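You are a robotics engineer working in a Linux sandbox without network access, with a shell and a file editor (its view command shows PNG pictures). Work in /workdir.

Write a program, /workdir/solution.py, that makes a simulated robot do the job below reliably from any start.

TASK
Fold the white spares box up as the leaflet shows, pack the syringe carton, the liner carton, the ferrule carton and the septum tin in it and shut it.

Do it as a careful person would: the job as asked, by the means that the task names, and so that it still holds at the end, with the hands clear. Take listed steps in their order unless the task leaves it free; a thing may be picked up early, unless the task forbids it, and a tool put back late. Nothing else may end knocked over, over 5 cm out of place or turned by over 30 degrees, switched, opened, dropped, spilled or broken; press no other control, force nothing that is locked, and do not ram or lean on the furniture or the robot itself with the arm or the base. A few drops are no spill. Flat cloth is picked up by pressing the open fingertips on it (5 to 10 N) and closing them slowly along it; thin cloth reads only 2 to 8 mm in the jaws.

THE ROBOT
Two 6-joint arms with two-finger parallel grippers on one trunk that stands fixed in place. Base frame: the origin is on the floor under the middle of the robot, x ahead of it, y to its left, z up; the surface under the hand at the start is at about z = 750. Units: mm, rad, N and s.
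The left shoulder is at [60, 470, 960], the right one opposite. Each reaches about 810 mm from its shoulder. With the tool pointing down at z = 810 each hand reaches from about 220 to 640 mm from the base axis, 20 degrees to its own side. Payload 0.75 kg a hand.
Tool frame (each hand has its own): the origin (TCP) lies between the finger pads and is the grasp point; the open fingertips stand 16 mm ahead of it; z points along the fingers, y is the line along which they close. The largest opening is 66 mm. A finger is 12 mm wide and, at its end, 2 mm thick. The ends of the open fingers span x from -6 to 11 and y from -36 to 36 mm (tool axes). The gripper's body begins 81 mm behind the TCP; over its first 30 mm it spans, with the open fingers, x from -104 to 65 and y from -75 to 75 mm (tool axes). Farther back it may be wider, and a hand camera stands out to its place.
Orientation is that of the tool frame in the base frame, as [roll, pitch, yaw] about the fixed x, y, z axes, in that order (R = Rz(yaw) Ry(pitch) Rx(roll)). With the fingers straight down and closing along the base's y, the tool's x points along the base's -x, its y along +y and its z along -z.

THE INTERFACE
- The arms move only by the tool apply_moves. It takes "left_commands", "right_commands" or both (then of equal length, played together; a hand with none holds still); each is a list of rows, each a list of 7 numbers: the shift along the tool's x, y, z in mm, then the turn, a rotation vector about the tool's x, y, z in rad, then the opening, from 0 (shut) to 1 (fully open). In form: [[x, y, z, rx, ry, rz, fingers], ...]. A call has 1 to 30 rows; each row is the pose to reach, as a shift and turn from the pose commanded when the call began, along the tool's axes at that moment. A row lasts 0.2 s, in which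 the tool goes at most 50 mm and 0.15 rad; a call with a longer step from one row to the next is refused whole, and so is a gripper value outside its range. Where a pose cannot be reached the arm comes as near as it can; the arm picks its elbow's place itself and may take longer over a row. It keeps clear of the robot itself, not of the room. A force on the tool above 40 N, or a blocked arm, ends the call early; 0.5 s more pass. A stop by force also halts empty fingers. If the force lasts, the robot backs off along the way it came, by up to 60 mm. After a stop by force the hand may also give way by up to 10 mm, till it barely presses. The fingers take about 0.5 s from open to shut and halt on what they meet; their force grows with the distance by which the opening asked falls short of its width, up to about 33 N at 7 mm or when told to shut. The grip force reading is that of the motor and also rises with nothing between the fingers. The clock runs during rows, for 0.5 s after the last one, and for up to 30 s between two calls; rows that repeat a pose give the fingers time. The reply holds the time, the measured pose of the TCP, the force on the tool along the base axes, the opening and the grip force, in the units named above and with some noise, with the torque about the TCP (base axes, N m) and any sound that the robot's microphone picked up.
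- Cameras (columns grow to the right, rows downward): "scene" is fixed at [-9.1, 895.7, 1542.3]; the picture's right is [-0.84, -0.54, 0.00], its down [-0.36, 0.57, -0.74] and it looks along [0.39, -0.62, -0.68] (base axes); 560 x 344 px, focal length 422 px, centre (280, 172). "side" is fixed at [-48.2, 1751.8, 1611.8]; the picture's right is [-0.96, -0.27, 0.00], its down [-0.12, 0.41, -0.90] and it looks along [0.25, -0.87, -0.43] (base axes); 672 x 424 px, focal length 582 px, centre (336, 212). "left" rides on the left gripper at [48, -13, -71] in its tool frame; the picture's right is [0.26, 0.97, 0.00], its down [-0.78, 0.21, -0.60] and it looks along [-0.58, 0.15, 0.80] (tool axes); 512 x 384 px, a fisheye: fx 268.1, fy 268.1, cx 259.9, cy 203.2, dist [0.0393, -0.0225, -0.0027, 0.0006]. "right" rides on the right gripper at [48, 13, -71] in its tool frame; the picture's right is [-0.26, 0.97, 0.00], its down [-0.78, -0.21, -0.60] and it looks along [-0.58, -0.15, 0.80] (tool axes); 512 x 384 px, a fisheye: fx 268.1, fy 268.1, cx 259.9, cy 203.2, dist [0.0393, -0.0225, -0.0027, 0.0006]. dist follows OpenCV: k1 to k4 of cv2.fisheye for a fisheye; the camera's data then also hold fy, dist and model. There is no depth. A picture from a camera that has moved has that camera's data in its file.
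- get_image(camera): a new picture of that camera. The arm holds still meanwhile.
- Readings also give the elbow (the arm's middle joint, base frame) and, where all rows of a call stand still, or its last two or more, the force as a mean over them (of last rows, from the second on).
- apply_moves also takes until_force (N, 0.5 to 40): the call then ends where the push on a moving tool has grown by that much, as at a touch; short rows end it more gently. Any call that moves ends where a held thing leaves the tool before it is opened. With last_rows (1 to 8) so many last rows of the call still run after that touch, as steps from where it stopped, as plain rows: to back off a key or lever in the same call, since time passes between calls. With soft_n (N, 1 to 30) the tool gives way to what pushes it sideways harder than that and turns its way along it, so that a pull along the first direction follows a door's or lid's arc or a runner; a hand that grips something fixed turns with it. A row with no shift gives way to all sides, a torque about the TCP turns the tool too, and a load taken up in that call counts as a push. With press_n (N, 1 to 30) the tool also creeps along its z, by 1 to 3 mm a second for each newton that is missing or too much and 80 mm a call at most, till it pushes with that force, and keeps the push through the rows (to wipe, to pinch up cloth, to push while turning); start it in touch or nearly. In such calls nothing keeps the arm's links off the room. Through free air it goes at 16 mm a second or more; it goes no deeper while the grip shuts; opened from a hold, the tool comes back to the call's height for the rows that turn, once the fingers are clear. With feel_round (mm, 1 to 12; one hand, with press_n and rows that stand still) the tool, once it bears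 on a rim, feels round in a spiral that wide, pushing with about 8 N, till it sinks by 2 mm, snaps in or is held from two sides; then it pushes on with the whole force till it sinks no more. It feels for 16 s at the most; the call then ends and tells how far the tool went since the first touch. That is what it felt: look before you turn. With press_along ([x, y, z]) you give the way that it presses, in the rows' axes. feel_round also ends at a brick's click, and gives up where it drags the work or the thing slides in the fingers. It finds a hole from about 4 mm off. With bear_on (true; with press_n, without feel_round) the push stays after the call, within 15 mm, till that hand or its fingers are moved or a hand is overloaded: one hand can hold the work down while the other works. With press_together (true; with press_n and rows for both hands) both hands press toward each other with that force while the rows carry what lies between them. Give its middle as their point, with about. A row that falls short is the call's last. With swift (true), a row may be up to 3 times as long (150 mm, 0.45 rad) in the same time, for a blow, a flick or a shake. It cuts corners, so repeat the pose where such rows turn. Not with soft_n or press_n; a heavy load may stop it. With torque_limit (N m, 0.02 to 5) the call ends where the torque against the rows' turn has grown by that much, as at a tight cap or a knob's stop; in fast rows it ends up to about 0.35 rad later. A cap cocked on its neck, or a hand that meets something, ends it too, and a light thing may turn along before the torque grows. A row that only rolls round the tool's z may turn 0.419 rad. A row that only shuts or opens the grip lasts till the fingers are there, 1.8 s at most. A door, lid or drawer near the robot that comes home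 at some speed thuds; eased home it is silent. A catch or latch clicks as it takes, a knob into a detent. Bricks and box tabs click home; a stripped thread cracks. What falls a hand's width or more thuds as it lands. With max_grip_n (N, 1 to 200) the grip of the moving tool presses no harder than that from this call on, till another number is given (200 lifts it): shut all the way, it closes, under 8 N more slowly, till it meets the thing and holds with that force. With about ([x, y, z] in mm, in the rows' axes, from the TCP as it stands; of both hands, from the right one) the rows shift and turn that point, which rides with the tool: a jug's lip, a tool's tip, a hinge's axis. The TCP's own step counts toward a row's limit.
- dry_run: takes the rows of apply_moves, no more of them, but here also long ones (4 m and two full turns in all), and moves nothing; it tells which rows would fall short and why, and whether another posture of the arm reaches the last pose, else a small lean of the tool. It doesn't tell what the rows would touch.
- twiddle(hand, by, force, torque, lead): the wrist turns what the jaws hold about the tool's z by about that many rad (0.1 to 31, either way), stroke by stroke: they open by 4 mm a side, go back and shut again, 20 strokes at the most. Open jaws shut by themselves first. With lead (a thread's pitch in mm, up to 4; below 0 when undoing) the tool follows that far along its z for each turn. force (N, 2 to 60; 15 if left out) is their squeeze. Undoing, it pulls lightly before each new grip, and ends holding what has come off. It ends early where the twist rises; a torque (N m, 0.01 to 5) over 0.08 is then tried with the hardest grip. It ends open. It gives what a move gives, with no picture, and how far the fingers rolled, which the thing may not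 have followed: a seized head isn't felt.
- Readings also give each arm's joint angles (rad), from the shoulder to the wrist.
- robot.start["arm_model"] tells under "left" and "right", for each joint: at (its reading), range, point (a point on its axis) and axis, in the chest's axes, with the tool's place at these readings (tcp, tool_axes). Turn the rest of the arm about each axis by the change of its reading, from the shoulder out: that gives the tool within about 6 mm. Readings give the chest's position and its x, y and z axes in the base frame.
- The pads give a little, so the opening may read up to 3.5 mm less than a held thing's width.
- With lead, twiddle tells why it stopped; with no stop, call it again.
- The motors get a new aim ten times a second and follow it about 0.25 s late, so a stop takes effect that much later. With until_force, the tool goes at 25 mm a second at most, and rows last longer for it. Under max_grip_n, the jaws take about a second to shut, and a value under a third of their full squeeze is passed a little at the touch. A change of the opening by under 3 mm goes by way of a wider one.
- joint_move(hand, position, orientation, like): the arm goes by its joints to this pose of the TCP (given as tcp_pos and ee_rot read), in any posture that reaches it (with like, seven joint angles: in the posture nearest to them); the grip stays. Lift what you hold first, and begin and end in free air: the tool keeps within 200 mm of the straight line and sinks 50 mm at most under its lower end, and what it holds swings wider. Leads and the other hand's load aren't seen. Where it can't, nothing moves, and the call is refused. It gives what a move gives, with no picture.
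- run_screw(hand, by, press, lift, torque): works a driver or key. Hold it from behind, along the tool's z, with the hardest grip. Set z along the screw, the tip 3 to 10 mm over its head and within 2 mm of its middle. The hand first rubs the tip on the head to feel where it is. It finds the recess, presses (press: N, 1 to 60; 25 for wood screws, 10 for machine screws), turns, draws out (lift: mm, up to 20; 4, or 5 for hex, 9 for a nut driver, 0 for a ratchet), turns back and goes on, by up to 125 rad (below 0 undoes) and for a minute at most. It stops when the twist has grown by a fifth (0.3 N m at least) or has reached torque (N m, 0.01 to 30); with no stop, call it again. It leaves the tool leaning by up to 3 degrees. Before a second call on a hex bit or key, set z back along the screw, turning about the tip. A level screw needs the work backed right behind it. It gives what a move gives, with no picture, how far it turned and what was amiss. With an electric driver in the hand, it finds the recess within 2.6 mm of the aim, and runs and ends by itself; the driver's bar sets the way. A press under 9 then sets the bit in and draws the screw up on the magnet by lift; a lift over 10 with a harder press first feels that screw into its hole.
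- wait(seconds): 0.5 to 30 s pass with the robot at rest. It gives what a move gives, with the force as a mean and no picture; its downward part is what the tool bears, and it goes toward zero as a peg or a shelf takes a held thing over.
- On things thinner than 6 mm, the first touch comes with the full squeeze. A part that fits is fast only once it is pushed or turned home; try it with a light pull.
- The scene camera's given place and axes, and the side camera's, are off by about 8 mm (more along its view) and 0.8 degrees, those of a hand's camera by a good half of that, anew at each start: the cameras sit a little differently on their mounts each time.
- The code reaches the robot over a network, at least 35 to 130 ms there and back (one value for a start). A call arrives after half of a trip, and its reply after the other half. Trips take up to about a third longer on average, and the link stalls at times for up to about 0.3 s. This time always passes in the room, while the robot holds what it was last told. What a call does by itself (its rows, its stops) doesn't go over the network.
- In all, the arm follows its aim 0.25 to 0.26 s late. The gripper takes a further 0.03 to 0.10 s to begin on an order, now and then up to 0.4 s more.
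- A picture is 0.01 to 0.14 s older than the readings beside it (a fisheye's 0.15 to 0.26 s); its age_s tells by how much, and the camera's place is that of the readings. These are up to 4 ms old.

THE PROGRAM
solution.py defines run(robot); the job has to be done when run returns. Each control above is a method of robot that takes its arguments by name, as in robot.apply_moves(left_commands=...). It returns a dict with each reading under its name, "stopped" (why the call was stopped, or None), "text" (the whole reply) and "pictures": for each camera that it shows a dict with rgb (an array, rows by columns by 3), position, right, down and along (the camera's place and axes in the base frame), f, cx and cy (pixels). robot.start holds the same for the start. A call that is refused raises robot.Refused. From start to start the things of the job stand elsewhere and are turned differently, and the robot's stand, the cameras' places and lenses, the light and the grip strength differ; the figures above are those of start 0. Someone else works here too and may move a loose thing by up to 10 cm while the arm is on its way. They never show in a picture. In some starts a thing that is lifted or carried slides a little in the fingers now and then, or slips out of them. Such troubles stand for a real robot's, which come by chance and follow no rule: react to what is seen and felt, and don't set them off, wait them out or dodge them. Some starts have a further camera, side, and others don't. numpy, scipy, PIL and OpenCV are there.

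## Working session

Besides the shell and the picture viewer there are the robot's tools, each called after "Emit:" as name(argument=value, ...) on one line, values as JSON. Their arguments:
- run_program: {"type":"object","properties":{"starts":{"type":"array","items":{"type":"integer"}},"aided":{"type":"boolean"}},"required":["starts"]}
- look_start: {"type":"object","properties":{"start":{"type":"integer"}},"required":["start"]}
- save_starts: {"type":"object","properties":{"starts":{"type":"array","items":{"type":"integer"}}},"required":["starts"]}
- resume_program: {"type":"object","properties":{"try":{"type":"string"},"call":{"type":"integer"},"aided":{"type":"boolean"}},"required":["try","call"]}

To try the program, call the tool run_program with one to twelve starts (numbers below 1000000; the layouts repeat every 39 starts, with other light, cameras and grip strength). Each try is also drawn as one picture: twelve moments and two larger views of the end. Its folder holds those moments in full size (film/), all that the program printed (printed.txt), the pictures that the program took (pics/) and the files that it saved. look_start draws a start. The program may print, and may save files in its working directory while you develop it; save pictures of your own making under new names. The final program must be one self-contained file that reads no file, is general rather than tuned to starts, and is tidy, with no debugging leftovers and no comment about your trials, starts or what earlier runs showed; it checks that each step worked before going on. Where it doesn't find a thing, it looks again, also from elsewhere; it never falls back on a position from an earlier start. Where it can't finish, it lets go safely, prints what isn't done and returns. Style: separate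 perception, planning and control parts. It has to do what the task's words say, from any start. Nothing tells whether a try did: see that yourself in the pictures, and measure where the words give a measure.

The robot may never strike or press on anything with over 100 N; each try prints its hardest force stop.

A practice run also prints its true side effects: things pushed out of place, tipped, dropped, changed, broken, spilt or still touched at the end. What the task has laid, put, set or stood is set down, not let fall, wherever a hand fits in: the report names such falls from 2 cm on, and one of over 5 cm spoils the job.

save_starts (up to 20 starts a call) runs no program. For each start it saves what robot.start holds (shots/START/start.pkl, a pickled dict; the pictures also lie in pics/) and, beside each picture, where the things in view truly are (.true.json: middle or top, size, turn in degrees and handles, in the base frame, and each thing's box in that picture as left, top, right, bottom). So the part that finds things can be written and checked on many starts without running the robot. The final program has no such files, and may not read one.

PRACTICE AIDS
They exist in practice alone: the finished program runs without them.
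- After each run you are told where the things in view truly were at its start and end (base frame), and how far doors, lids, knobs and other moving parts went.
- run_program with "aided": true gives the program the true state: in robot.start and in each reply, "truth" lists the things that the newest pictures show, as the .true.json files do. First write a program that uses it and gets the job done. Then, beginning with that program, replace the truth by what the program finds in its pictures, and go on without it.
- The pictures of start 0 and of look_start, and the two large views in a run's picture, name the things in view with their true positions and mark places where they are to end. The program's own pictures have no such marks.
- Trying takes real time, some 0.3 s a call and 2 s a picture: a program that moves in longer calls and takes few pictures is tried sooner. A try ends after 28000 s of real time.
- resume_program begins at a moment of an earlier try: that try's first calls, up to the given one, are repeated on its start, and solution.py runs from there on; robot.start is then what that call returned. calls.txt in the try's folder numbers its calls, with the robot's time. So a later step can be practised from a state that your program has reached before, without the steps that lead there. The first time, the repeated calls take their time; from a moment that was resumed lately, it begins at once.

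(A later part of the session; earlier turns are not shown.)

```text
truly, parts that move: white spares box right side turns from 90 (shut) to 0 (open) degrees: 0 at the start, 0 to 144.3 on the way, 89.5 at the end; white spares box front wall turns from 90 (shut) to 0 (open) degrees: -0 at the start, -0 to 92.3 on the way, 89.5 at the end; white spares box right front ear turns from 90 (shut) to 0 (open) degrees: -0 at the start, -17.7 to 160.6 on the way, 89.6 at the end; white spares box wall top turns from 90 (shut) to 0 (open) degrees: -0 at the start, -0 to 80.4 on the way, 80.1 at the end; white spares box back wall turns from 90 (shut) to 0 (open) degrees: -0 at the start, -1.1 to 90.6 on the way, 88.1 at the end; white spares box right back ear turns from 90 (shut) to 0 (open) degrees: 0 at the start, -17.9 to 159.6 on the way, 90.1 at the end; white spares box inner wall turns from 90 (shut) to 0 (open) degrees: -0 at the start, -0 to 109.9 on the way, 99 at the end; white spares box left side turns from 90 (shut) to 0 (open) degrees: 0 at the start, 0 to 143.9 on the way, 89.5 at the end

start 321: the program ran to its end; ended at 1996 s after 951 calls; force stops 0; side effects: none; picture: runs/094_start321/film.png
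truly, at the start (base frame, mm): white spares box middle [392.0, 211.0, 751.0], turned -6.0 degrees; syringe carton middle [505.0, -252.0, 764.0], turned -102.0 degrees; white spares box inside top [392.0, 212.0, 753.0], turned -6.0 degrees; liner carton middle [429.0, -223.0, 763.0], turned -107.0 degrees; ferrule carton middle [355.0, -172.0, 763.0], turned -100.0 degrees; septum tin middle [335.0, -257.0, 764.0], turned -104.0 degrees; white spares box front wall middle [381.0, 103.0, 751.0], turned to -0.0 degrees (shut 90.0, open 0.0); white spares box wall top middle [378.0, 73.0, 751.0], turned to -0.0 degrees (shut 90.0, open 0.0); white spares box inner wall middle [375.0, 44.0, 751.0], turned to -0.0 degrees (shut 90.0, open 0.0); white spares box left front ear middle [263.0, 116.0, 751.0], turned to -0.0 degrees (shut 90.0, open 0.0); white spares box left side middle [274.0, 223.0, 751.0], turned to 0.0 degrees (shut 90.0, open 0.0); white spares box right front ear middle [498.0, 92.0, 751.0], turned to -0.0 degrees (shut 90.0, open 0.0); white spares box right side middle [509.0, 199.0, 751.0], turned to 0.0 degrees (shut 90.0, open 0.0); grey picking tray middle [419.0, -231.0, 756.0], turned -104.0 degrees; white spares box back wall middle [403.0, 318.0, 751.0], turned to -0.0 degrees (shut 90.0, open 0.0); white spares box left back ear middle [285.0, 330.0, 751.0], turned to 0.0 degrees (shut 90.0, open 0.0)
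truly, at the end (base frame, mm): white spares box middle [392.0, 215.0, 752.0], turned -4.0 degrees; syringe carton middle [505.0, -252.0, 764.0], turned -102.0 degrees; white spares box inside top [393.0, 217.0, 754.0], turned -4.0 degrees; liner carton middle [429.0, -223.0, 763.0], turned -107.0 degrees; ferrule carton middle [355.0, -172.0, 763.0], turned -100.0 degrees; septum tin middle [335.0, -257.0, 764.0], turned -104.0 degrees; white spares box wall top middle [386.0, 137.0, 805.0], turned to 83.0 degrees (shut 90.0, open 0.0); white spares box left front ear middle [324.0, 142.0, 778.0], turned to 89.6 degrees (shut 90.0, open 0.0); white spares box front wall middle [386.0, 133.0, 778.0], turned to 89.5 degrees (shut 90.0, open 0.0); white spares box inner wall middle [387.0, 141.0, 779.0], turned to 96.2 degrees (shut 90.0, open 0.0); white spares box left side middle [301.0, 222.0, 779.0], turned to 89.2 degrees (shut 90.0, open 0.0); white spares box right front ear middle [449.0, 132.0, 779.0], turned to 89.6 degrees (shut 90.0, open 0.0); white spares box right side middle [484.0, 208.0, 779.0], turned to 89.0 degrees (shut 90.0, open 0.0); white spares box left back ear middle [336.0, 297.0, 780.0], turned to 91.9 degrees (shut 90.0, open 0.0); white spares box lid flap middle [416.0, 516.0, 804.0], turned to -5.6 degrees (shut 90.0, open 0.0); white spares box right back ear middle [461.0, 287.0, 780.0], turned to 92.5 degrees (shut 90.0, open 0.0)
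truly, parts that move: white spares box front wall turns from 90 (shut) to 0 (open) degrees: -0 at the start, -0.2 to 93 on the way, 89.5 at the end; white spares box wall top turns from 90 (shut) to 0 (open) degrees: -0 at the start, -0.1 to 83 on the way, 83 at the end; white spares box inner wall turns from 90 (shut) to 0 (open) degrees: -0 at the start, -0.1 to 111.9 on the way, 96.2 at the end; white spares box left front ear turns from 90 (shut) to 0 (open) degrees: -0 at the start, -15.8 to 161.8 on the way, 89.6 at the end; white spares box left side turns from 90 (shut) to 0 (open) degrees: 0 at the start, 0 to 143.6 on the way, 89.2 at the end; white spares box right front ear turns from 90 (shut) to 0 (open) degrees: -0 at the start, -12.9 to 156.2 on the way, 89.6 at the end; white spares box right side turns from 90 (shut) to 0 (open) degrees: 0 at the start, 0 to 142.4 on the way, 89 at the end; white spares box back wall turns from 90 (shut) to 0 (open) degrees: -0 at the start, -2.5 to 11.8 on the way, -2 at the end

start 323: the program ran to its end; ended at 2225 s after 951 calls; force stops 1, the hardest at 40 N; side effects: none; picture: runs/094_start323/film.png
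truly, at the start (base frame, mm): white spares box middle [451.0, 300.0, 751.0], turned 6.0 degrees; syringe carton middle [354.0, -67.0, 764.0], turned 63.0 degrees; white spares box inside top [451.0, 302.0, 753.0], turned 6.0 degrees; liner carton middle [419.0, -114.0, 763.0], turned 58.0 degrees; ferrule carton middle [478.0, -183.0, 763.0], turned 65.0 degrees; septum tin middle [519.0, -106.0, 764.0], turned 61.0 degrees; grey picking tray middle [431.0, -109.0, 756.0], turned 61.0 degrees; white spares box left front ear middle [345.0, 181.0, 751.0], turned to -0.0 degrees (shut 90.0, open 0.0); headspace cap middle [655.0, -64.0, 821.0], turned -90.0 degrees; lab beaker middle [665.0, -150.0, 797.0], turned -90.0 degrees; white spares box left side middle [333.0, 288.0, 751.0], turned to 0.0 degrees (shut 90.0, open 0.0); headspace vial middle [655.0, -64.0, 787.0], turned -90.0 degrees; white spares box wall top middle [465.0, 163.0, 751.0], turned to -0.0 degrees (shut 90.0, open 0.0); white spares box front wall middle [462.0, 193.0, 751.0], turned to -0.0 degrees (shut 90.0, open 0.0); white spares box inner wall middle [468.0, 134.0, 751.0], turned to -0.0 degrees (shut 90.0, open 0.0); headspace cap middle [663.0, -12.0, 821.0], turned -90.0 degrees
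truly, at the end (base frame, mm): white spares box middle [383.0, 197.0, 751.0], turned -3.0 degrees; syringe carton middle [377.0, 159.0, 763.0], turned 179.0 degrees; white spares box inside top [383.0, 199.0, 753.0], turned -3.0 degrees; liner carton middle [350.0, 212.0, 762.0], turned -3.0 degrees; ferrule carton middle [380.0, 251.0, 762.0], turned 178.0 degrees; septum tin middle [428.0, 214.0, 763.0], turned 117.0 degrees; white spares box right side middle [474.0, 193.0, 778.0], turned to 90.7 degrees (shut 90.0, open 0.0); white spares box right back ear middle [448.0, 273.0, 778.0], turned to 89.4 degrees (shut 90.0, open 0.0); white spares box right front ear middle [441.0, 116.0, 778.0], turned to 89.6 degrees (shut 90.0, open 0.0); white spares box wall top middle [379.0, 119.0, 805.0], turned to 84.2 degrees (shut 90.0, open 0.0); white spares box inner wall middle [379.0, 123.0, 779.0], turned to 94.9 degrees (shut 90.0, open 0.0); white spares box right lid wing middle [479.0, 346.0, 854.0], turned to 85.7 degrees (shut 90.0, open 0.0); white spares box front wall middle [379.0, 116.0, 778.0], turned to 89.5 degrees (shut 90.0, open 0.0); white spares box back wall middle [388.0, 303.0, 764.0], turned to 27.0 degrees (shut 90.0, open 0.0); white spares box lid middle [391.0, 366.0, 841.0], turned to 31.7 degrees (shut 90.0, open 0.0); white spares box left back ear middle [324.0, 279.0, 779.0], turned to 89.5 degrees (shut 90.0, open 0.0)
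truly, parts that move: white spares box left front ear turns from 90 (shut) to 0 (open) degrees: -0 at the start, -11.3 to 157.8 on the way, 89.6 at the end; white spares box left side turns from 90 (shut) to 0 (open) degrees: 0 at the start, 0 to 141.6 on the way, 88.9 at the end; white spares box wall top turns from 90 (shut) to 0 (open) degrees: -0 at the start, -0.2 to 84.2 on the way, 84.2 at the end; white spares box front wall turns from 90 (shut) to 0 (open) degrees: -0 at the start, -0 to 92.3 on the way, 89.5 at the end; white spares box inner wall turns from 90 (shut) to 0 (open) degrees: -0 at the start, -0 to 111 on the way, 94.9 at the end; white spares box left back ear turns from 90 (shut) to 0 (open) degrees: 0 at the start, -11.5 to 159.9 on the way, 89.5 at the end; white spares box back wall turns from 90 (shut) to 0 (open) degrees: -0 at the start, -1 to 90.6 on the way, 27 at the end; white spares box right side turns from 90 (shut) to 0 (open) degrees: 0 at the start, 0 to 141 on the way, 90.7 at the end

start 325: the program ran to its end; ended at 1080 s after 506 calls; force stops 0; side effects: none; picture: runs/094_start325/film.png
truly, at the start (base frame, mm): white spares box middle [459.0, 167.0, 751.0], turned 7.0 degrees; syringe carton middle [442.0, -293.0, 764.0], turned -158.0 degrees; white spares box inside top [458.0, 168.0, 753.0], turned 7.0 degrees; liner carton middle [423.0, -215.0, 763.0], turned -163.0 degrees; ferrule carton middle [424.0, -125.0, 763.0], turned -156.0 degrees; septum tin middle [343.0, -155.0, 764.0], turned -160.0 degrees; white spares box left side middle [342.0, 151.0, 751.0], turned to 0.0 degrees (shut 90.0, open 0.0); white spares box left front ear middle [356.0, 45.0, 751.0], turned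 to -0.0 degrees (shut 90.0, open 0.0); white spares box front wall middle [473.0, 59.0, 751.0], turned to -0.0 degrees (shut 90.0, open 0.0); white spares box wall top middle [477.0, 30.0, 751.0], turned to -0.0 degrees (shut 90.0, open 0.0); white spares box left back ear middle [328.0, 258.0, 751.0], turned to 0.0 degrees (shut 90.0, open 0.0); grey picking tray middle [411.0, -211.0, 756.0], turned -160.0 degrees; white spares box inner wall middle [480.0, 0.0, 751.0], turned to -0.0 degrees (shut 90.0, open 0.0); white spares box back wall middle [445.0, 274.0, 751.0], turned to -0.0 degrees (shut 90.0, open 0.0); white spares box right side middle [576.0, 182.0, 751.0], turned to 0.0 degrees (shut 90.0, open 0.0); white spares box right front ear middle [590.0, 75.0, 751.0], turned to -0.0 degrees (shut 90.0, open 0.0)
truly, at the end (base frame, mm): white spares box middle [386.0, 208.0, 751.0], turned -8.0 degrees; syringe carton middle [380.0, 176.0, 763.0], turned 171.0 degrees; white spares box inside top [386.0, 210.0, 753.0], turned -8.0 degrees; liner carton middle [354.0, 228.0, 762.0], turned 173.0 degrees; ferrule carton middle [397.0, 263.0, 762.0], turned -7.0 degrees; septum tin middle [436.0, 218.0, 763.0], turned -50.0 degrees; white spares box left front ear middle [314.0, 138.0, 778.0], turned to 89.6 degrees (shut 90.0, open 0.0); white spares box wall top middle [376.0, 130.0, 805.0], turned to 80.6 degrees (shut 90.0, open 0.0); white spares box front wall middle [375.0, 127.0, 778.0], turned to 89.5 degrees (shut 90.0, open 0.0); white spares box inner wall middle [376.0, 134.0, 780.0], turned to 98.6 degrees (shut 90.0, open 0.0); white spares box lid flap middle [377.0, 138.0, 777.0], turned to 86.3 degrees (shut 90.0, open 0.0); white spares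 box left side middle [295.0, 220.0, 778.0], turned to 89.5 degrees (shut 90.0, open 0.0); white spares box left lid wing middle [301.0, 223.0, 781.0], turned to 91.4 degrees (shut 90.0, open 0.0); white spares box lid middle [387.0, 214.0, 802.0], turned to 93.6 degrees (shut 90.0, open 0.0); white spares box right front ear middle [438.0, 122.0, 778.0], turned to 89.6 degrees (shut 90.0, open 0.0); white spares box left back ear middle [335.0, 294.0, 778.0], turned to 89.5 degrees (shut 90.0, open 0.0)
truly, parts that move: white spares box left side turns from 90 (shut) to 0 (open) degrees: 0 at the start, 0 to 143.1 on the way, 89.5 at the end; white spares box left front ear turns from 90 (shut) to 0 (open) degrees: -0 at the start, -14.5 to 160.7 on the way, 89.6 at the end; white spares box front wall turns from 90 (shut) to 0 (open) degrees: -0 at the start, -0 to 92.3 on the way, 89.5 at the end; white spares box wall top turns from 90 (shut) to 0 (open) degrees: -0 at the start, -0.2 to 81 on the way, 80.6 at the end; white spares box left back ear turns from 90 (shut) to 0 (open) degrees: 0 at the start, -14.7 to 160.4 on the way, 89.5 at the end; white spares box inner wall turns from 90 (shut) to 0 (open) degrees: -0 at the start, -0.1 to 119.6 on the way, 98.6 at the end; white spares box back wall turns from 90 (shut) to 0 (open) degrees: -0 at the start, -1.1 to 90.6 on the way, 88.3 at the end; white spares box right side turns from 90 (shut) to 0 (open) degrees: 0 at the start, 0 to 142.7 on the way, 89.5 at the end

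start 331: the program ran to its end; ended at 740 s after 439 calls; force stops 0; side effects: none; picture: runs/094_start331/film.png
truly, at the start (base frame, mm): white spares box middle [396.0, 392.0, 751.0], turned 29.0 degrees; syringe carton middle [496.0, 98.0, 764.0], turned -15.0 degrees; white spares box inside top [395.0, 394.0, 753.0], turned 29.0 degrees; liner carton middle [463.0, 25.0, 763.0], turned -20.0 degrees; ferrule carton middle [408.0, -46.0, 763.0], turned -13.0 degrees; septum tin middle [491.0, -72.0, 764.0], turned -17.0 degrees; grey picking tray middle [470.0, 14.0, 756.0], turned -17.0 degrees; white spares box left side middle [293.0, 334.0, 751.0], turned to 0.0 degrees (shut 90.0, open 0.0); white spares box front wall middle [449.0, 298.0, 751.0], turned to -0.0 degrees (shut 90.0, open 0.0); white spares box left front ear middle [346.0, 240.0, 751.0], turned to -0.0 degrees (shut 90.0, open 0.0); white spares box wall top middle [464.0, 272.0, 751.0], turned to -0.0 degrees (shut 90.0, open 0.0); white spares box inner wall middle [478.0, 246.0, 751.0], turned to -0.0 degrees (shut 90.0, open 0.0); white spares box back wall middle [343.0, 486.0, 751.0], turned to -0.0 degrees (shut 90.0, open 0.0); headspace cap middle [655.0, 36.0, 821.0], turned -90.0 degrees; white spares box left back ear middle [240.0, 428.0, 751.0], turned to 0.0 degrees (shut 90.0, open 0.0); white spares box right side middle [499.0, 450.0, 751.0], turned to -0.0 degrees (shut 90.0, open 0.0)
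truly, at the end (base frame, mm): white spares box middle [385.0, 400.0, 752.0], turned -9.0 degrees; syringe carton middle [496.0, 94.0, 764.0], turned -15.0 degrees; white spares box inside top [385.0, 401.0, 753.0], turned -9.0 degrees; liner carton middle [463.0, 21.0, 763.0], turned -20.0 degrees; ferrule carton middle [409.0, -51.0, 763.0], turned -13.0 degrees; septum tin middle [492.0, -76.0, 764.0], turned -17.0 degrees; white spares box inner wall middle [358.0, 234.0, 752.0], turned to -0.0 degrees (shut 90.0, open 0.0); white spares box right back ear middle [464.0, 469.0, 782.0], turned to 83.4 degrees (shut 90.0, open 0.0); white spares box wall top middle [363.0, 263.0, 752.0], turned to -0.0 degrees (shut 90.0, open 0.0); white spares box left front ear middle [306.0, 331.0, 782.0], turned to 85.4 degrees (shut 90.0, open 0.0); white spares box left back ear middle [332.0, 491.0, 782.0], turned to 83.8 degrees (shut 90.0, open 0.0); white spares box front wall middle [368.0, 293.0, 752.0], turned to 0.5 degrees (shut 90.0, open 0.0); white spares box back wall middle [403.0, 507.0, 752.0], turned to -0.2 degrees (shut 90.0, open 0.0); white spares box right side middle [479.0, 384.0, 778.0], turned to 82.0 degrees (shut 90.0, open 0.0); white spares box right front ear middle [437.0, 309.0, 782.0], turned to 83.7 degrees (shut 90.0, open 0.0); white spares box lid middle [419.0, 608.0, 751.0], turned to 0.2 degrees (shut 90.0, open 0.0)
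truly, parts that move: white spares box left side turns from 90 (shut) to 0 (open) degrees: 0 at the start, 0 to 143.6 on the way, 81.2 at the end; white spares box front wall turns from 90 (shut) to 0 (open) degrees: -0 at the start, -0 to 1.1 on the way, 0.5 at the end; white spares box left front ear turns from 90 (shut) to 0 (open) degrees: -0 at the start, -15.7 to 160 on the way, 85.4 at the end; white spares box wall top turns from 90 (shut) to 0 (open) degrees: -0 at the start, -0 to -0 on the way, -0 at the end; white spares box inner wall turns from 90 (shut) to 0 (open) degrees: -0 at the start, -0 to -0 on the way, -0 at the end; white spares box back wall turns from 90 (shut) to 0 (open) degrees: -0 at the start, -0.9 to 0.2 on the way, -0.2 at the end; white spares box left back ear turns from 90 (shut) to 0 (open) degrees: 0 at the start, -16.1 to 160.5 on the way, 83.8 at the end; white spares box right side turns from 90 (shut) to 0 (open) degrees: -0 at the start, -0 to 143.2 on the way, 82 at the end

start 334: the program ran to its end; ended at 1336 s after 654 calls; force stops 5, the hardest at 41 N; side effects: none; picture: runs/094_start334/film.png
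truly, at the start (base frame, mm): white spares box middle [342.0, 217.0, 751.0], turned -17.0 degrees; syringe carton middle [391.0, -51.0, 764.0], turned 12.0 degrees; white spares box inside top [343.0, 219.0, 753.0], turned -17.0 degrees; liner carton middle [395.0, -132.0, 763.0], turned 7.0 degrees; ferrule carton middle [377.0, -220.0, 763.0], turned 14.0 degrees; septum tin middle [463.0, -205.0, 764.0], turned 10.0 degrees; white spares box front wall middle [310.0, 114.0, 751.0], turned to -0.0 degrees (shut 90.0, open 0.0); white spares box wall top middle [301.0, 86.0, 751.0], turned to -0.0 degrees (shut 90.0, open 0.0); grey picking tray middle [406.0, -138.0, 756.0], turned 10.0 degrees; white spares box inner wall middle [292.0, 57.0, 751.0], turned to -0.0 degrees (shut 90.0, open 0.0); white spares box right front ear middle [422.0, 79.0, 751.0], turned to -0.0 degrees (shut 90.0, open 0.0); white spares box left front ear middle [197.0, 150.0, 751.0], turned to -0.0 degrees (shut 90.0, open 0.0); white spares box right side middle [455.0, 182.0, 751.0], turned to 0.0 degrees (shut 90.0, open 0.0); white spares box left side middle [229.0, 253.0, 751.0], turned to 0.0 degrees (shut 90.0, open 0.0); white spares box back wall middle [375.0, 321.0, 751.0], turned to -0.0 degrees (shut 90.0, open 0.0); headspace cap middle [605.0, -114.0, 821.0], turned -90.0 degrees
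truly, at the end (base frame, mm): white spares box middle [389.0, 212.0, 751.0], turned -9.0 degrees; syringe carton middle [381.0, 179.0, 763.0], turned -9.0 degrees; white spares box inside top [389.0, 213.0, 753.0], turned -9.0 degrees; liner carton middle [357.0, 232.0, 762.0], turned -10.0 degrees; ferrule carton middle [392.0, 273.0, 762.0], turned -9.0 degrees; septum tin middle [434.0, 219.0, 763.0], turned -42.0 degrees; white spares box left front ear middle [315.0, 144.0, 778.0], turned to 89.6 degrees (shut 90.0, open 0.0); white spares box wall top middle [377.0, 134.0, 805.0], turned to 80.4 degrees (shut 90.0, open 0.0); white spares box front wall middle [377.0, 131.0, 778.0], turned to 89.5 degrees (shut 90.0, open 0.0); white spares box inner wall middle [378.0, 138.0, 780.0], turned to 98.7 degrees (shut 90.0, open 0.0); white spares box lid flap middle [378.0, 142.0, 780.0], turned to 86.6 degrees (shut 90.0, open 0.0); white spares box left side middle [298.0, 226.0, 778.0], turned to 89.4 degrees (shut 90.0, open 0.0); white spares box left lid wing middle [305.0, 229.0, 783.0], turned to 93.3 degrees (shut 90.0, open 0.0); white spares box lid middle [390.0, 219.0, 803.0], turned to 93.2 degrees (shut 90.0, open 0.0); white spares box right front ear middle [439.0, 125.0, 778.0], turned to 89.6 degrees (shut 90.0, open 0.0); white spares box left back ear middle [339.0, 299.0, 778.0], turned to 89.5 degrees (shut 90.0, open 0.0)
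truly, parts that move: white spares box front wall turns from 90 (shut) to 0 (open) degrees: -0 at the start, -0 to 93.1 on the way, 89.5 at the end; white spares box wall top turns from 90 (shut) to 0 (open) degrees: -0 at the start, -0.1 to 80.8 on the way, 80.4 at the end; white spares box inner wall turns from 90 (shut) to 0 (open) degrees: -0 at the start, -0 to 120.2 on the way, 98.7 at the end; white spares box right front ear turns from 90 (shut) to 0 (open) degrees: -0 at the start, -14.2 to 160.9 on the way, 89.6 at the end; white spares box left front ear turns from 90 (shut) to 0 (open) degrees: -0 at the start, -15.8 to 158.6 on the way, 89.6 at the end; white spares box right side turns from 90 (shut) to 0 (open) degrees: 0 at the start, 0 to 143 on the way, 89.4 at the end; white spares box left side turns from 90 (shut) to 0 (open) degrees: 0 at the start, 0 to 143.6 on the way, 89.4 at the end; white spares box back wall turns from 90 (shut) to 0 (open) degrees: -0 at the start, -1.7 to 90.6 on the way, 86.8 at the end

start 339: the program ran to its end; ended at 1345 s after 634 calls; force stops 1, the hardest at 44 N; side effects: none; picture: runs/094_start339/film.png
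truly, at the start (base frame, mm): white spares box middle [404.0, 256.0, 751.0], turned -8.0 degrees; syringe carton middle [502.0, -40.0, 764.0], turned -25.0 degrees; white spares box inside top [404.0, 258.0, 753.0], turned -8.0 degrees; liner carton middle [457.0, -107.0, 763.0], turned -30.0 degrees; ferrule carton middle [390.0, -168.0, 763.0], turned -23.0 degrees; septum tin middle [468.0, -207.0, 764.0], turned -27.0 degrees; grey picking tray middle [462.0, -119.0, 756.0], turned -27.0 degrees; white spares box left front ear middle [272.0, 166.0, 751.0], turned to -0.0 degrees (shut 90.0, open 0.0); white spares box front wall middle [389.0, 149.0, 751.0], turned to -0.0 degrees (shut 90.0, open 0.0); white spares box wall top middle [384.0, 119.0, 751.0], turned to -0.0 degrees (shut 90.0, open 0.0); white spares box inner wall middle [380.0, 90.0, 751.0], turned to -0.0 degrees (shut 90.0, open 0.0); white spares box left side middle [287.0, 272.0, 751.0], turned to 0.0 degrees (shut 90.0, open 0.0); white spares box right front ear middle [506.0, 133.0, 751.0], turned to -0.0 degrees (shut 90.0, open 0.0); white spares box left back ear middle [302.0, 379.0, 751.0], turned to 0.0 degrees (shut 90.0, open 0.0); white spares box right side middle [521.0, 239.0, 751.0], turned to 0.0 degrees (shut 90.0, open 0.0); white spares box back wall middle [419.0, 363.0, 751.0], turned to -0.0 degrees (shut 90.0, open 0.0)
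truly, at the end (base frame, mm): white spares box middle [387.0, 230.0, 751.0], turned -4.0 degrees; syringe carton middle [502.0, -40.0, 764.0], turned -25.0 degrees; white spares box inside top [387.0, 232.0, 753.0], turned -4.0 degrees; liner carton middle [457.0, -107.0, 763.0], turned -30.0 degrees; ferrule carton middle [390.0, -168.0, 763.0], turned -23.0 degrees; septum tin middle [468.0, -207.0, 764.0], turned -27.0 degrees; white spares box wall top middle [382.0, 152.0, 805.0], turned to 79.9 degrees (shut 90.0, open 0.0); white spares box inner wall middle [382.0, 156.0, 780.0], turned to 99.2 degrees (shut 90.0, open 0.0); white spares box right side middle [479.0, 224.0, 778.0], turned to 89.0 degrees (shut 90.0, open 0.0); white spares box front wall middle [381.0, 149.0, 778.0], turned to 89.6 degrees (shut 90.0, open 0.0); white spares box right front ear middle [444.0, 148.0, 778.0], turned to 89.6 degrees (shut 90.0, open 0.0); grey picking tray middle [462.0, -119.0, 756.0], turned -27.0 degrees; white spares box right back ear middle [455.0, 302.0, 778.0], turned to 94.3 degrees (shut 90.0, open 0.0); white spares box right lid wing middle [484.0, 392.0, 851.0], turned to 93.7 degrees (shut 90.0, open 0.0); white spares box left side middle [295.0, 237.0, 778.0], turned to 89.1 degrees (shut 90.0, open 0.0); white spares box left front ear middle [319.0, 156.0, 778.0], turned to 89.6 degrees (shut 90.0, open 0.0)
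truly, parts that move: white spares box left front ear turns from 90 (shut) to 0 (open) degrees: -0 at the start, -16 to 160.3 on the way, 89.6 at the end; white spares box front wall turns from 90 (shut) to 0 (open) degrees: -0 at the start, -0 to 96.9 on the way, 89.6 at the end; white spares box wall top turns from 90 (shut) to 0 (open) degrees: -0 at the start, -0.1 to 80 on the way, 79.9 at the end; white spares box inner wall turns from 90 (shut) to 0 (open) degrees: -0 at the start, -0 to 110.7 on the way, 99.2 at the end; white spares box left side turns from 90 (shut) to 0 (open) degrees: 0 at the start, 0 to 143.7 on the way, 89.1 at the end; white spares box right front ear turns from 90 (shut) to 0 (open) degrees: -0 at the start, -12.4 to 161.8 on the way, 89.6 at the end; white spares box left back ear turns from 90 (shut) to 0 (open) degrees: 0 at the start, -16.3 to 159.8 on the way, 95 at the end; white spares box right side turns from 90 (shut) to 0 (open) degrees: 0 at the start, 0 to 142.2 on the way, 89 at the end

start 341: the program ran to its end; ended at 1649 s after 827 calls; force stops 14, the hardest at 47 N; side effects: none; picture: runs/094_start341/film.png
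truly, at the start (base frame, mm): white spares box middle [484.0, 197.0, 751.0], turned 1.0 degrees; syringe carton middle [413.0, -184.0, 764.0], turned 69.0 degrees; white spares box inside top [484.0, 199.0, 753.0], turned 1.0 degrees; liner carton middle [482.0, -224.0, 763.0], turned 64.0 degrees; ferrule carton middle [547.0, -287.0, 763.0], turned 71.0 degrees; septum tin middle [581.0, -207.0, 764.0], turned 67.0 degrees; white spares box left front ear middle [367.0, 88.0, 751.0], turned to -0.0 degrees (shut 90.0, open 0.0); white spares box left side middle [366.0, 195.0, 751.0], turned to 0.0 degrees (shut 90.0, open 0.0); white spares box front wall middle [485.0, 89.0, 751.0], turned to -0.0 degrees (shut 90.0, open 0.0); grey picking tray middle [494.0, -218.0, 756.0], turned 67.0 degrees; white spares box wall top middle [486.0, 59.0, 751.0], turned to -0.0 degrees (shut 90.0, open 0.0); white spares box inner wall middle [486.0, 30.0, 751.0], turned to -0.0 degrees (shut 90.0, open 0.0); white spares box left back ear middle [364.0, 303.0, 751.0], turned to 0.0 degrees (shut 90.0, open 0.0); white spares box back wall middle [482.0, 306.0, 751.0], turned to -0.0 degrees (shut 90.0, open 0.0); white spares box right front ear middle [603.0, 92.0, 751.0], turned to -0.0 degrees (shut 90.0, open 0.0); white spares box right side middle [602.0, 199.0, 751.0], turned to 0.0 degrees (shut 90.0, open 0.0)
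truly, at the end (base frame, mm): white spares box middle [391.0, 250.0, 751.0], turned -13.0 degrees; syringe carton middle [413.0, -184.0, 764.0], turned 69.0 degrees; white spares box inside top [391.0, 252.0, 753.0], turned -13.0 degrees; liner carton middle [482.0, -224.0, 763.0], turned 64.0 degrees; ferrule carton middle [547.0, -287.0, 763.0], turned 71.0 degrees; septum tin middle [581.0, -207.0, 764.0], turned 67.0 degrees; white spares box wall top middle [365.0, 138.0, 795.0], turned to 55.8 degrees (shut 90.0, open 0.0); white spares box inner wall middle [370.0, 161.0, 810.0], turned to 47.7 degrees (shut 90.0, open 0.0); white spares box right back ear middle [475.0, 317.0, 782.0], turned to 78.1 degrees (shut 90.0, open 0.0); white spares box left back ear middle [346.0, 344.0, 781.0], turned to 84.3 degrees (shut 90.0, open 0.0); white spares box front wall middle [368.0, 154.0, 772.0], turned to 49.5 degrees (shut 90.0, open 0.0); white spares box left front ear middle [309.0, 189.0, 781.0], turned to 91.5 degrees (shut 90.0, open 0.0); white spares box back wall middle [416.0, 355.0, 751.0], turned to 0.0 degrees (shut 90.0, open 0.0); white spares box right side middle [484.0, 228.0, 778.0], turned to 82.3 degrees (shut 90.0, open 0.0); white spares box left side middle [299.0, 272.0, 778.0], turned to 83.1 degrees (shut 90.0, open 0.0); white spares box right front ear middle [438.0, 161.0, 782.0], turned to 93.9 degrees (shut 90.0, open 0.0)
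truly, parts that move: white spares box left front ear turns from 90 (shut) to 0 (open) degrees: -0 at the start, -11.8 to 159 on the way, 91.5 at the end; white spares box left side turns from 90 (shut) to 0 (open) degrees: 0 at the start, 0 to 141.9 on the way, 83.1 at the end; white spares box front wall turns from 90 (shut) to 0 (open) degrees: -0 at the start, -0 to 89.4 on the way, 49.5 at the end; white spares box wall top turns from 90 (shut) to 0 (open) degrees: -0 at the start, -0.2 to 96.9 on the way, 55.8 at the end; white spares box inner wall turns from 90 (shut) to 0 (open) degrees: -0 at the start, -0 to 84.4 on the way, 47.7 at the end; white spares box left back ear turns from 90 (shut) to 0 (open) degrees: 0 at the start, -12 to 159.5 on the way, 84.3 at the end; white spares box back wall turns from 90 (shut) to 0 (open) degrees: -0 at the start, -1.7 to 1.7 on the way, 0 at the end; white spares box right front ear turns from 90 (shut) to 0 (open) degrees: -0 at the start, -8.7 to 158.4 on the way, 93.9 at the end

start 343: the program ran to its end; ended at 1196 s after 575 calls; force stops 1, the hardest at 41 N; side effects: none; picture: runs/094_start343/film.png
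truly, at the start (base frame, mm): white spares box middle [442.0, 306.0, 751.0], turned 0.0 degrees; syringe carton middle [509.0, -12.0, 764.0], turned -39.0 degrees; white spares box inside top [442.0, 308.0, 753.0], turned 0.0 degrees; liner carton middle [450.0, -67.0, 763.0], turned -44.0 degrees; ferrule carton middle [371.0, -109.0, 763.0], turned -37.0 degrees; septum tin middle [437.0, -166.0, 764.0], turned -41.0 degrees; white spares box front wall middle [441.0, 198.0, 751.0], turned to -0.0 degrees (shut 90.0, open 0.0); white spares box wall top middle [441.0, 168.0, 751.0], turned to -0.0 degrees (shut 90.0, open 0.0); white spares box inner wall middle [441.0, 139.0, 751.0], turned to -0.0 degrees (shut 90.0, open 0.0); white spares box left front ear middle [323.0, 199.0, 751.0], turned to -0.0 degrees (shut 90.0, open 0.0); white spares box left side middle [324.0, 307.0, 751.0], turned to 0.0 degrees (shut 90.0, open 0.0); white spares box right front ear middle [559.0, 198.0, 751.0], turned to -0.0 degrees (shut 90.0, open 0.0); grey picking tray middle [452.0, -79.0, 756.0], turned -41.0 degrees; white spares box right side middle [560.0, 306.0, 751.0], turned to 0.0 degrees (shut 90.0, open 0.0); white spares box back wall middle [442.0, 415.0, 751.0], turned to -0.0 degrees (shut 90.0, open 0.0); vial cap middle [654.0, 250.0, 782.0], turned -90.0 degrees
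truly, at the end (base frame, mm): white spares box middle [377.0, 210.0, 751.0], turned -6.0 degrees; syringe carton middle [379.0, 179.0, 763.0], turned 176.0 degrees; white spares box inside top [377.0, 211.0, 753.0], turned -6.0 degrees; liner carton middle [342.0, 230.0, 762.0], turned 2.0 degrees; ferrule carton middle [377.0, 211.0, 782.0], turned -5.0 degrees; septum tin middle [421.0, 221.0, 763.0], turned 127.0 degrees; white spares box left front ear middle [308.0, 138.0, 777.0], turned to 89.6 degrees (shut 90.0, open 0.0); white spares box wall top middle [369.0, 132.0, 805.0], turned to 84.2 degrees (shut 90.0, open 0.0); white spares box front wall middle [369.0, 128.0, 778.0], turned to 89.5 degrees (shut 90.0, open 0.0); white spares box inner wall middle [370.0, 135.0, 779.0], turned to 95.0 degrees (shut 90.0, open 0.0); white spares box lid flap middle [370.0, 140.0, 780.0], turned to 86.6 degrees (shut 90.0, open 0.0); white spares box left side middle [287.0, 219.0, 778.0], turned to 91.3 degrees (shut 90.0, open 0.0); white spares box left lid wing middle [291.0, 222.0, 783.0], turned to 90.6 degrees (shut 90.0, open 0.0); white spares box lid middle [378.0, 217.0, 803.0], turned to 93.2 degrees (shut 90.0, open 0.0); white spares box right front ear middle [431.0, 126.0, 778.0], turned to 89.6 degrees (shut 90.0, open 0.0); microfibre cloth middle [363.0, -462.0, 753.0], its own corners [[264.0, -360.0, 753.0], [259.0, -554.0, 753.0], [455.0, -561.0, 753.0], [460.0, -366.0, 754.0]], 100% lying open
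truly, parts that move: white spares box front wall turns from 90 (shut) to 0 (open) degrees: -0 at the start, -0 to 94.3 on the way, 89.5 at the end; white spares box wall top turns from 90 (shut) to 0 (open) degrees: -0 at the start, -0.1 to 84.8 on the way, 84.2 at the end; white spares box inner wall turns from 90 (shut) to 0 (open) degrees: -0 at the start, -0 to 117 on the way, 95 at the end; white spares box left front ear turns from 90 (shut) to 0 (open) degrees: -0 at the start, -15.4 to 159.5 on the way, 89.6 at the end; white spares box left side turns from 90 (shut) to 0 (open) degrees: 0 at the start, 0 to 143.5 on the way, 91.3 at the end; white spares box right front ear turns from 90 (shut) to 0 (open) degrees: -0 at the start, -14.8 to 159 on the way, 89.6 at the end; white spares box right side turns from 90 (shut) to 0 (open) degrees: 0 at the start, 0 to 143.3 on the way, 89.4 at the end; white spares box back wall turns from 90 (shut) to 0 (open) degrees: -0 at the start, -1.5 to 90.5 on the way, 87.7 at the end

start 345: the program ran to its end; ended at 1150 s after 547 calls; force stops 1, the hardest at 40 N; side effects: none; picture: runs/094_start345/film.png
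truly, at the start (base frame, mm): white spares box middle [434.0, 235.0, 751.0], turned 30.0 degrees; syringe carton middle [389.0, -214.0, 764.0], turned 178.0 degrees; white spares box inside top [433.0, 236.0, 753.0], turned 30.0 degrees; liner carton middle [404.0, -135.0, 763.0], turned 173.0 degrees; ferrule carton middle [442.0, -53.0, 763.0], turned 180.0 degrees; septum tin middle [356.0, -47.0, 764.0], turned 176.0 degrees; white spares box left side middle [332.0, 175.0, 751.0], turned to 0.0 degrees (shut 90.0, open 0.0); white spares box left front ear middle [386.0, 82.0, 751.0], turned to -0.0 degrees (shut 90.0, open 0.0); white spares box front wall middle [488.0, 141.0, 751.0], turned to -0.0 degrees (shut 90.0, open 0.0); white spares box left back ear middle [278.0, 268.0, 751.0], turned to 0.0 degrees (shut 90.0, open 0.0); grey picking tray middle [395.0, -126.0, 756.0], turned 176.0 degrees; white spares box wall top middle [503.0, 115.0, 751.0], turned to -0.0 degrees (shut 90.0, open 0.0); white spares box back wall middle [379.0, 328.0, 751.0], turned to -0.0 degrees (shut 90.0, open 0.0); white spares box inner wall middle [518.0, 90.0, 751.0], turned to -0.0 degrees (shut 90.0, open 0.0); white spares box right side middle [536.0, 294.0, 751.0], turned to -0.0 degrees (shut 90.0, open 0.0); white spares box right front ear middle [590.0, 201.0, 751.0], turned to -0.0 degrees (shut 90.0, open 0.0)
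truly, at the end (base frame, mm): white spares box middle [384.0, 234.0, 751.0], turned -4.0 degrees; syringe carton middle [380.0, 202.0, 763.0], turned 176.0 degrees; white spares box inside top [384.0, 236.0, 753.0], turned -4.0 degrees; liner carton middle [352.0, 253.0, 762.0], turned -1.0 degrees; ferrule carton middle [391.0, 290.0, 762.0], turned -3.0 degrees; septum tin middle [436.0, 244.0, 763.0], turned 4.0 degrees; white spares box left front ear middle [317.0, 160.0, 778.0], turned to 89.6 degrees (shut 90.0, open 0.0); white spares box wall top middle [379.0, 156.0, 805.0], turned to 80.3 degrees (shut 90.0, open 0.0); white spares box lid flap middle [380.0, 164.0, 785.0], turned to 88.2 degrees (shut 90.0, open 0.0); white spares box front wall middle [379.0, 153.0, 778.0], turned to 89.5 degrees (shut 90.0, open 0.0); white spares box inner wall middle [379.0, 160.0, 780.0], turned to 98.8 degrees (shut 90.0, open 0.0); white spares box left lid wing middle [298.0, 243.0, 785.0], turned to 90.5 degrees (shut 90.0, open 0.0); white spares box left side middle [293.0, 240.0, 778.0], turned to 89.2 degrees (shut 90.0, open 0.0); white spares box lid middle [385.0, 241.0, 806.0], turned to 91.5 degrees (shut 90.0, open 0.0); white spares box right front ear middle [442.0, 152.0, 778.0], turned to 89.6 degrees (shut 90.0, open 0.0); white spares box left back ear middle [327.0, 316.0, 778.0], turned to 91.3 degrees (shut 90.0, open 0.0)
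truly, parts that move: white spares box left side turns from 90 (shut) to 0 (open) degrees: 0 at the start, 0 to 143.7 on the way, 89.2 at the end; white spares box left front ear turns from 90 (shut) to 0 (open) degrees: -0 at the start, -16.1 to 157.7 on the way, 89.6 at the end; white spares box front wall turns from 90 (shut) to 0 (open) degrees: -0 at the start, -0 to 92.2 on the way, 89.5 at the end; white spares box left back ear turns from 90 (shut) to 0 (open) degrees: 0 at the start, -16.3 to 159 on the way, 91.3 at the end; white spares box wall top turns from 90 (shut) to 0 (open) degrees: -0 at the start, -0.1 to 81 on the way, 80.3 at the end; white spares box back wall turns from 90 (shut) to 0 (open) degrees: -0 at the start, -0.8 to 90.6 on the way, 87.7 at the end; white spares box inner wall turns from 90 (shut) to 0 (open) degrees: -0 at the start, -0.1 to 112.6 on the way, 98.8 at the end; white spares box right side turns from 90 (shut) to 0 (open) degrees: -0 at the start, -0 to 143.7 on the way, 89.2 at the end
```

```bash
cd /workdir; cp -r new new_bak4; for s in 313 316 319 321 323 325 331 334 339 341 343 345; do echo "== $s $(grep -h STATE runs/094_start$s/more.txt | awk '{printf "%s:%s ", $2,$4}' | cut -d' ' -f4-)"; awk '/^[0-9]+ /{n=$1} /^(Trying|Trouble|TROUBLE|CRASH)/{print n, substr($0,1,130)}' runs/094_start$s/more.txt | sed 's/Trying again to //' | awk '{k=$0; sub(/^[0-9]+ /,"",k); if (k!=l) print; l=k}' | head -12; done
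```

```text
== 313 tray:19 ears:244 front:301 back:373 wings:411 pack:598 
67 fold a side up: no hold on side_r
130 fold a side up: no hold on side_l
622 fold a wing in: no hold on wing_l
648 fold a wing in: no hold on wing_r
689 fold the lid's flap: the box cannot be made out
754 fold a wing in: no hold on wing_l
840 fold a wing in: no hold on wing_r
905 Trouble in shut: could not shut the lid
917 fold a wing in: no hold on wing_l
940 fold a wing in: no hold on wing_r
951 CRASH Traceback (most recent call last):
== 316 tray:19 ears:231 front:315 back:399 wings:437 pack:559 shut:584 
131 fold a side up: no hold on side_l
504 pack the ferrule carton: no hold on the ferrule carton
== 319 tray:19 ears:259 front:337 back:450 wings:488 pack:571 shut:596 
58 fold a side up: stopped in row 10 (left hand): the force on the tool passed its limit at 40 N (the readings are fr
73 fold a side up: no hold on side_r
398 raise the back wall: no hold on flap
== 321 tray:19 ears:384 front:435 back:702 
66 fold a side up: no hold on side_r
114 fold a side up: left hand out of reach, approached as far as the arm can: row 10 (row 10: the arm can't take that 
263 fold a side up: no hold on side_l
487 raise the back wall: no hold on flap
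613 Trouble in back: could not raise the back wall
641 raise the back wall: no hold on flap
714 fold a wing in: the box cannot be made out
760 move the box: the box cannot be made out
825 fold a wing in: the box cannot be made out
836 fold a wing in: the left arm has no room for the move
877 Trouble in wings: could not fold a wing in
897 fold a wing in: the left arm has no room for the move
== 323 tray:19 ears:402 front:480 back:547 wings:585 pack:696 
66 fold a side up: no hold on side_r
212 fold a side up: no hold on side_l
713 shut the lid: stopped in row 4 (right hand): the force on the tool passed its limit at 40 N (the readings are from
789 shut the lid: could not fold the lid's flap
809 fold a wing in: no hold on wing_l
839 fold a wing in: no hold on wing_r
861 fold a wing in: the left arm cannot reach [ 543.  409. 1012.]
897 fold a wing in: the box cannot be made out
928 fold a wing in: no hold on wing_r
939 shut the lid: could not fold a wing in
951 CRASH Traceback (most recent call last):
== 325 tray:19 ears:208 front:257 back:330 wings:368 pack:480 shut:506 
68 fold a side up: no hold on side_r
130 fold a side up: no hold on side_l
== 331 tray:19 ears:225 
60 fold a side up: no hold on side_r
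83 fold a side up: left hand out of reach, approached as far as the arm can: row 9 (row 9: the arm can't take that po
234 lock the front wall: the right arm has no room at the front wall
329 Trouble in front: could not lock the front wall
337 lock the front wall: the right arm has no room at the front wall
431 Trouble in front: could not lock the front wall
439 TROUBLE gave up front
== 334 tray:19 ears:264 front:341 back:415 wings:453 pack:590 shut:654 
69 fold a side up: no hold on side_r
170 fold a side up: stopped in row 2 (left hand): the force on the tool passed its limit at 40 N (the readings are fro
296 lock the front wall: stopped in row 4 (left hand): the force on the tool passed its limit at 40 N (the readings ar
550 pack the septum tin: no hold on the septum tin
608 shut the lid: stopped in row 8 (right hand): the force on the tool passed its limit at 40 N (the readings are from
624 shut the lid: stopped in row 16 (left hand): the force on the tool passed its limit at 40 N (the readings are from
637 shut the lid: stopped in row 16 (left hand): the force on the tool passed its limit at 41 N (the readings are from
== 339 tray:19 ears:297 front:414 back:495 wings:533 
70 fold a side up: no hold on side_r
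178 fold a side up: no hold on side_l
265 turn an ear in: the left arm has no room for the move
357 lock the front wall: stopped in row 3 (left hand): the force on the tool passed its limit at 44 N (the readings ar
536 pack the syringe carton: no place to hand the syringe carton over
578 Trouble in pack: could not pack the syringe carton
585 pack the syringe carton: no place to hand the syringe carton over
627 Trouble in pack: could not pack the syringe carton
634 TROUBLE gave up pack
== 341 tray:19 ears:341 
66 fold a side up: no hold on side_r
190 fold a side up: no hold on side_l
296 turn an ear in: the left arm has no room for the move
417 lock the front wall: stopped in row 4 (left hand): the force on the tool passed its limit at 40 N (the readings ar
457 lock the front wall: stopped in row 4 (left hand): the force on the tool passed its limit at 45 N (the readings ar
482 lock the front wall: stopped in row 4 (left hand): the force on the tool passed its limit at 43 N (the readings ar
508 lock the front wall: stopped in row 4 (left hand): the force on the tool passed its limit at 40 N (the readings ar
559 lock the front wall: stopped in row 4 (left hand): the force on the tool passed its limit at 41 N (the readings ar
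585 Trouble in front: could not lock the front wall
616 lock the front wall: stopped in row 4 (left hand): the force on the tool passed its limit at 40 N (the readings ar
742 lock the front wall: stopped in row 2 (left hand): the force on the tool passed its limit at 47 N (the readings ar
767 lock the front wall: stopped in row 4 (left hand): the force on the tool passed its limit at 40 N (the readings ar
== 343 tray:23 ears:209 front:320 back:411 wings:449 pack:550 shut:575 
109 fold a side up: no hold on side_l
271 lock the front wall: stopped in row 4 (left hand): the force on the tool passed its limit at 41 N (the readings ar
373 raise the back wall: no hold on flap
== 345 tray:18 ears:263 front:311 back:386 wings:424 pack:521 shut:547 
67 fold a side up: no hold on side_r
92 fold a side up: left hand out of reach, approached as far as the arm can: row 10 (row 10: the arm can't take that 
147 fold a side up: stopped in row 2 (left hand): the force on the tool passed its limit at 40 N (the readings are fro
176 fold a side up: no hold on side_l
```

```bash
cd /workdir; SKIP=go W=130 ./tq 094 325 56 100; echo; SKIP=go W=130 ./tq 094 316 118 160
```

```text
56 pinch L(110,3,0 w65 F22) @390,287,1,y5 
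59 pinch sr17
60 pinch L(104,2,17 w59 F19) sr55
61 pinch L(116,1,58 w66 F-2) @386,286,0,y5 sr23
63 SEE look_at_flap l 16 1.00 d(-5,2,y-1) sr25/23
65 fork L(120,1,13 w50 F4) 
66 fork L(121,1,6 w27 F3) 
67 fork L(100,2,31 w4 g33 F9) @377,287,0,y5 sr64
68 grip_anew L(95,1,27 w0 g26 F2) @340,285,0,y5 sr26
Trying again to fold a side up: no hold on side_r
69 let_go L(95,-2,34 w20 F-7) R(-104,-663,214 w66 F-0) 
71 let_go L(109,-3,93 w20 F-7) 
73 jump L(109,-3,93 w20 F4) 
76 SEE look_at_flap l 9 0.86 d(-4,9,y-1) sr27/26
78 SEE look_at_flap l 14 0.91 d(-4,8,y-1) sr29/26
80 SEE drag l 20 0.93 d(-3,4,y-1)
81 drag L(0,1,13 w65 F5) R(-61,-667,212 w66 F0) 
82 drag L(-3,2,2 w65 F13) 
83 drag L(49,-4,2 w66 F18) @390,283,0,y6 
84 drag L(1,-2,80 w66 F-6) R(-113,-661,212 w66 F1) 
86 SEE slide l 32 0.94 d(-3,4,y-0)
88 fork L(118,-1,16 w51 F4) 
89 fork L(119,0,6 w28 F3) 
90 fork L(100,0,27 w2 g33 F7) sr74
91 fold_side L(67,0,20 w3 g33 F8) @386,285,0,y7 sr140
92 wait sr143
93 fold_side L(94,0,32 w2 g33 F2) @389,286,2,y6 sr83 f1
94 release L(93,0,32 w22 F1) 
95 release L(101,-0,82 w22 F-6) 
97 SEE look_at_flap l 7 0.94 d(-3,4,y-1) sr83/83
99 SEE take l 23 0.96 d(-4,5,y-0)
100 take L(97,-0,41 w26 F4) R(-124,-663,211 w66 F2) 

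118 pinch L(-118,2,0 w66 F16) R(-113,-684,213 w66 F-1) @443,303,0,y0 
120 pinch L(-115,1,0 w54 g4 F19) 
121 pinch L(-108,1,17 w52 F17) 
122 pinch L(-116,-1,60 w66 F-5) @449,302,1,y1 
124 SEE look_at_flap l 20 0.91 d(-2,-1,y-0) sl22/24
126 fork L(-120,-2,13 w50 F6) 
127 fork L(-123,-1,7 w27 F4) @452,303,0,y2 
128 fork L(-102,2,34 w7 g11 F1) @463,305,3,y1 sr82
129 grip_anew @462,305,0,y2 
130 grip_anew L(-102,2,34 w4 g29 F-0) @473,306,1,y3 b-1
131 grip_anew L(-103,2,34 w0 g23 F2) b0
Trying again to fold a side up: no hold on side_l
132 let_go L(-97,-1,41 w20 F-9) 
134 let_go L(-111,-2,96 w20 F-10) 
136 jump R(-127,-680,214 w66 F-1) 
139 SEE look_at_flap l 16 0.88 d(-2,-2,y-0) sl28/27
141 SEE look_at_flap l 19 0.93 d(-2,-2,y-0) sl29/27
143 SEE take l 18 0.85 d(-3,-1,y-0)
144 take L(93,-1,36 w27 F4) R(-177,-678,212 w66 F1) 
145 take L(93,-1,35 w2 g29 F5) @469,306,0,y3 sr83
146 slide L(49,-4,44 w2 g29 F-4) @426,305,5,y0 sr82
147 release L(94,-4,46 w22 F-4) R(-98,-687,213 w66 F1) @426,305,1,y0 
148 release L(103,2,106 w22 F-7) 
150 SEE slide l 29 0.93 d(-1,-2,y-0)
152 fork L(-114,-2,17 w51 F4) 
153 fork L(-119,0,8 w28 F5) @432,306,0,y0 
154 fork L(-97,-2,33 w4 g28 F6) R(-93,-686,211 w66 F0) @435,302,0,y0 
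155 fold_side L(-64,-1,24 w3 g27 F14) @426,302,0,y-1 lf-5
156 wait lf-14
157 fold_side L(-92,-0,36 w2 g24 F1) @429,305,0,y0 lf-1
158 release L(-92,0,36 w22 F1) 
159 release L(-98,0,83 w22 F-8) 
```

```bash
cd /workdir; for a in "341 398 418" "343 255 272" "313 278 302"; do echo "== $a"; SKIP=go W=140 HIDE='sl rf lb rb lf sr' ./tq 094 $a; done
```

```text
== 341 398 418
399 SEE see l 34 0.90 d(2,4,y0) f54/50!! t48/56!! i53/48!!
401 SEE see l 29 0.93 d(2,4,y0) f54/50!! t47/56!! i54/48!!
403 SEE see r 20 0.86 d(2,5,y0) f50/50 t48/56!! i52/48!!
405 pin_floor L(-27,10,10 w20 F5) R(-59,-223,107 w66 F-6) @408,222,1,y-9 f50 t56
406 pin_floor L(-26,10,8 w20 F22) f49
408 approach_ R(-54,-75,86 w28 F2) 
409 roll_over R(-53,-32,62 w27 F14) f79 t60 i50
410 insist f80 t59
411 insist f81 t57 i52
412 insist f82 t56 i53
413 unpin_flo L(-24,10,82 w20 F-6) 
415 shut_wall L(48,-66,60 w55 F4) t53 i56
416 shut_wall L(47,-66,52 w53 g5 F23) R(-55,-31,60 w25 F13) f84 t40 i70
417 insist L(48,-69,52 w52 g4 F2) R(-55,-30,61 w27 F0) @409,219,0,y-11 f83 t44 i66 STOP (left hand): force at 40 N (the re
Trying again to lock the front wall: stopped in row 4 (left hand): the force on the tool passed its limit at 40 N (the readings are from aft
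418 let_go L(50,-67,59 w66 F-11) f82 t52 i57
== 343 255 272
256 SEE see l 23 0.87 d(1,-0,y-0) f37/34?
258 SEE see r 30 0.95 d(2,1,y-0) f34/34
260 pin_floor L(-26,13,11 w20 F5) @361,235,1,y-10 
261 pin_floor L(-24,12,7 w19 F23) 
263 approach_ R(-56,-149,68 w51 F5) 
264 roll_over R(-55,-28,74 w27 F17) f94 t48 i30
265 insist i32
266 insist R(-54,-28,71 w26 F18) i35
267 unpin_flo L(-24,12,81 w20 F-8) i38
269 shut_wall L(55,-62,73 w54 F19) R(-45,-30,65 w25 F14) @369,231,0,y-10 f93 t44 i49
270 shut_wall L(52,-65,54 w51 g2 F31) f92 t36 i64
271 insist L(52,-65,53 w48 F3) R(-48,-29,63 w28 F1) t35 i66 STOP (left hand): force at 41 N (the re
Trying again to lock the front wall: stopped in row 4 (left hand): the force on the tool passed its limit at 41 N (the readings are from aft
272 let_go L(53,-66,57 w66 F-14) f91 t39 i61
== 313 278 302
278 shut_wall L(49,-80,22 w18 g30 F6) R(-56,-48,73 w28 F-6) @388,222,0,y-12 f89 t87 i78
279 press_hom L(47,-80,28 w14 g25 F-4) @387,224,4,y-13 t74 i97 b2
280 beside L(49,-82,23 w14 g15 F7) @389,222,0,y-12 i98 b0
281 press_hom R(-55,-48,58 w27 F11) 
282 beside L(49,-83,23 w9 g20 F7) f90 t70 i109
283 beside L(49,-83,22 w11 F-0) 
284 press_hom R(-55,-47,58 w26 F16) t69
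285 beside i110
286 beside i109
287 press_hom t70
290 press_hom R(-55,-48,58 w25 F23) 
293 press_hom i108
294 beside L(49,-83,22 w9 g19 F1) i109
295 roll_over R(-56,-114,106 w28 F-7) @386,222,1,y-10 i110 b-1
296 release L(48,-84,22 w40 F-0) i109 b0
297 release L(77,-78,90 w40 F-1) 
299 SEE see l 18 0.91 d(0,4,y-0) f90/90 t80/70!! i96/109!!
301 SEE see r 20 0.77 d(0,4,y-1) f89/90 t80/70!! i97/109!! lf83/90!!
STATE front call 301 655s cpu 77 real 886
```

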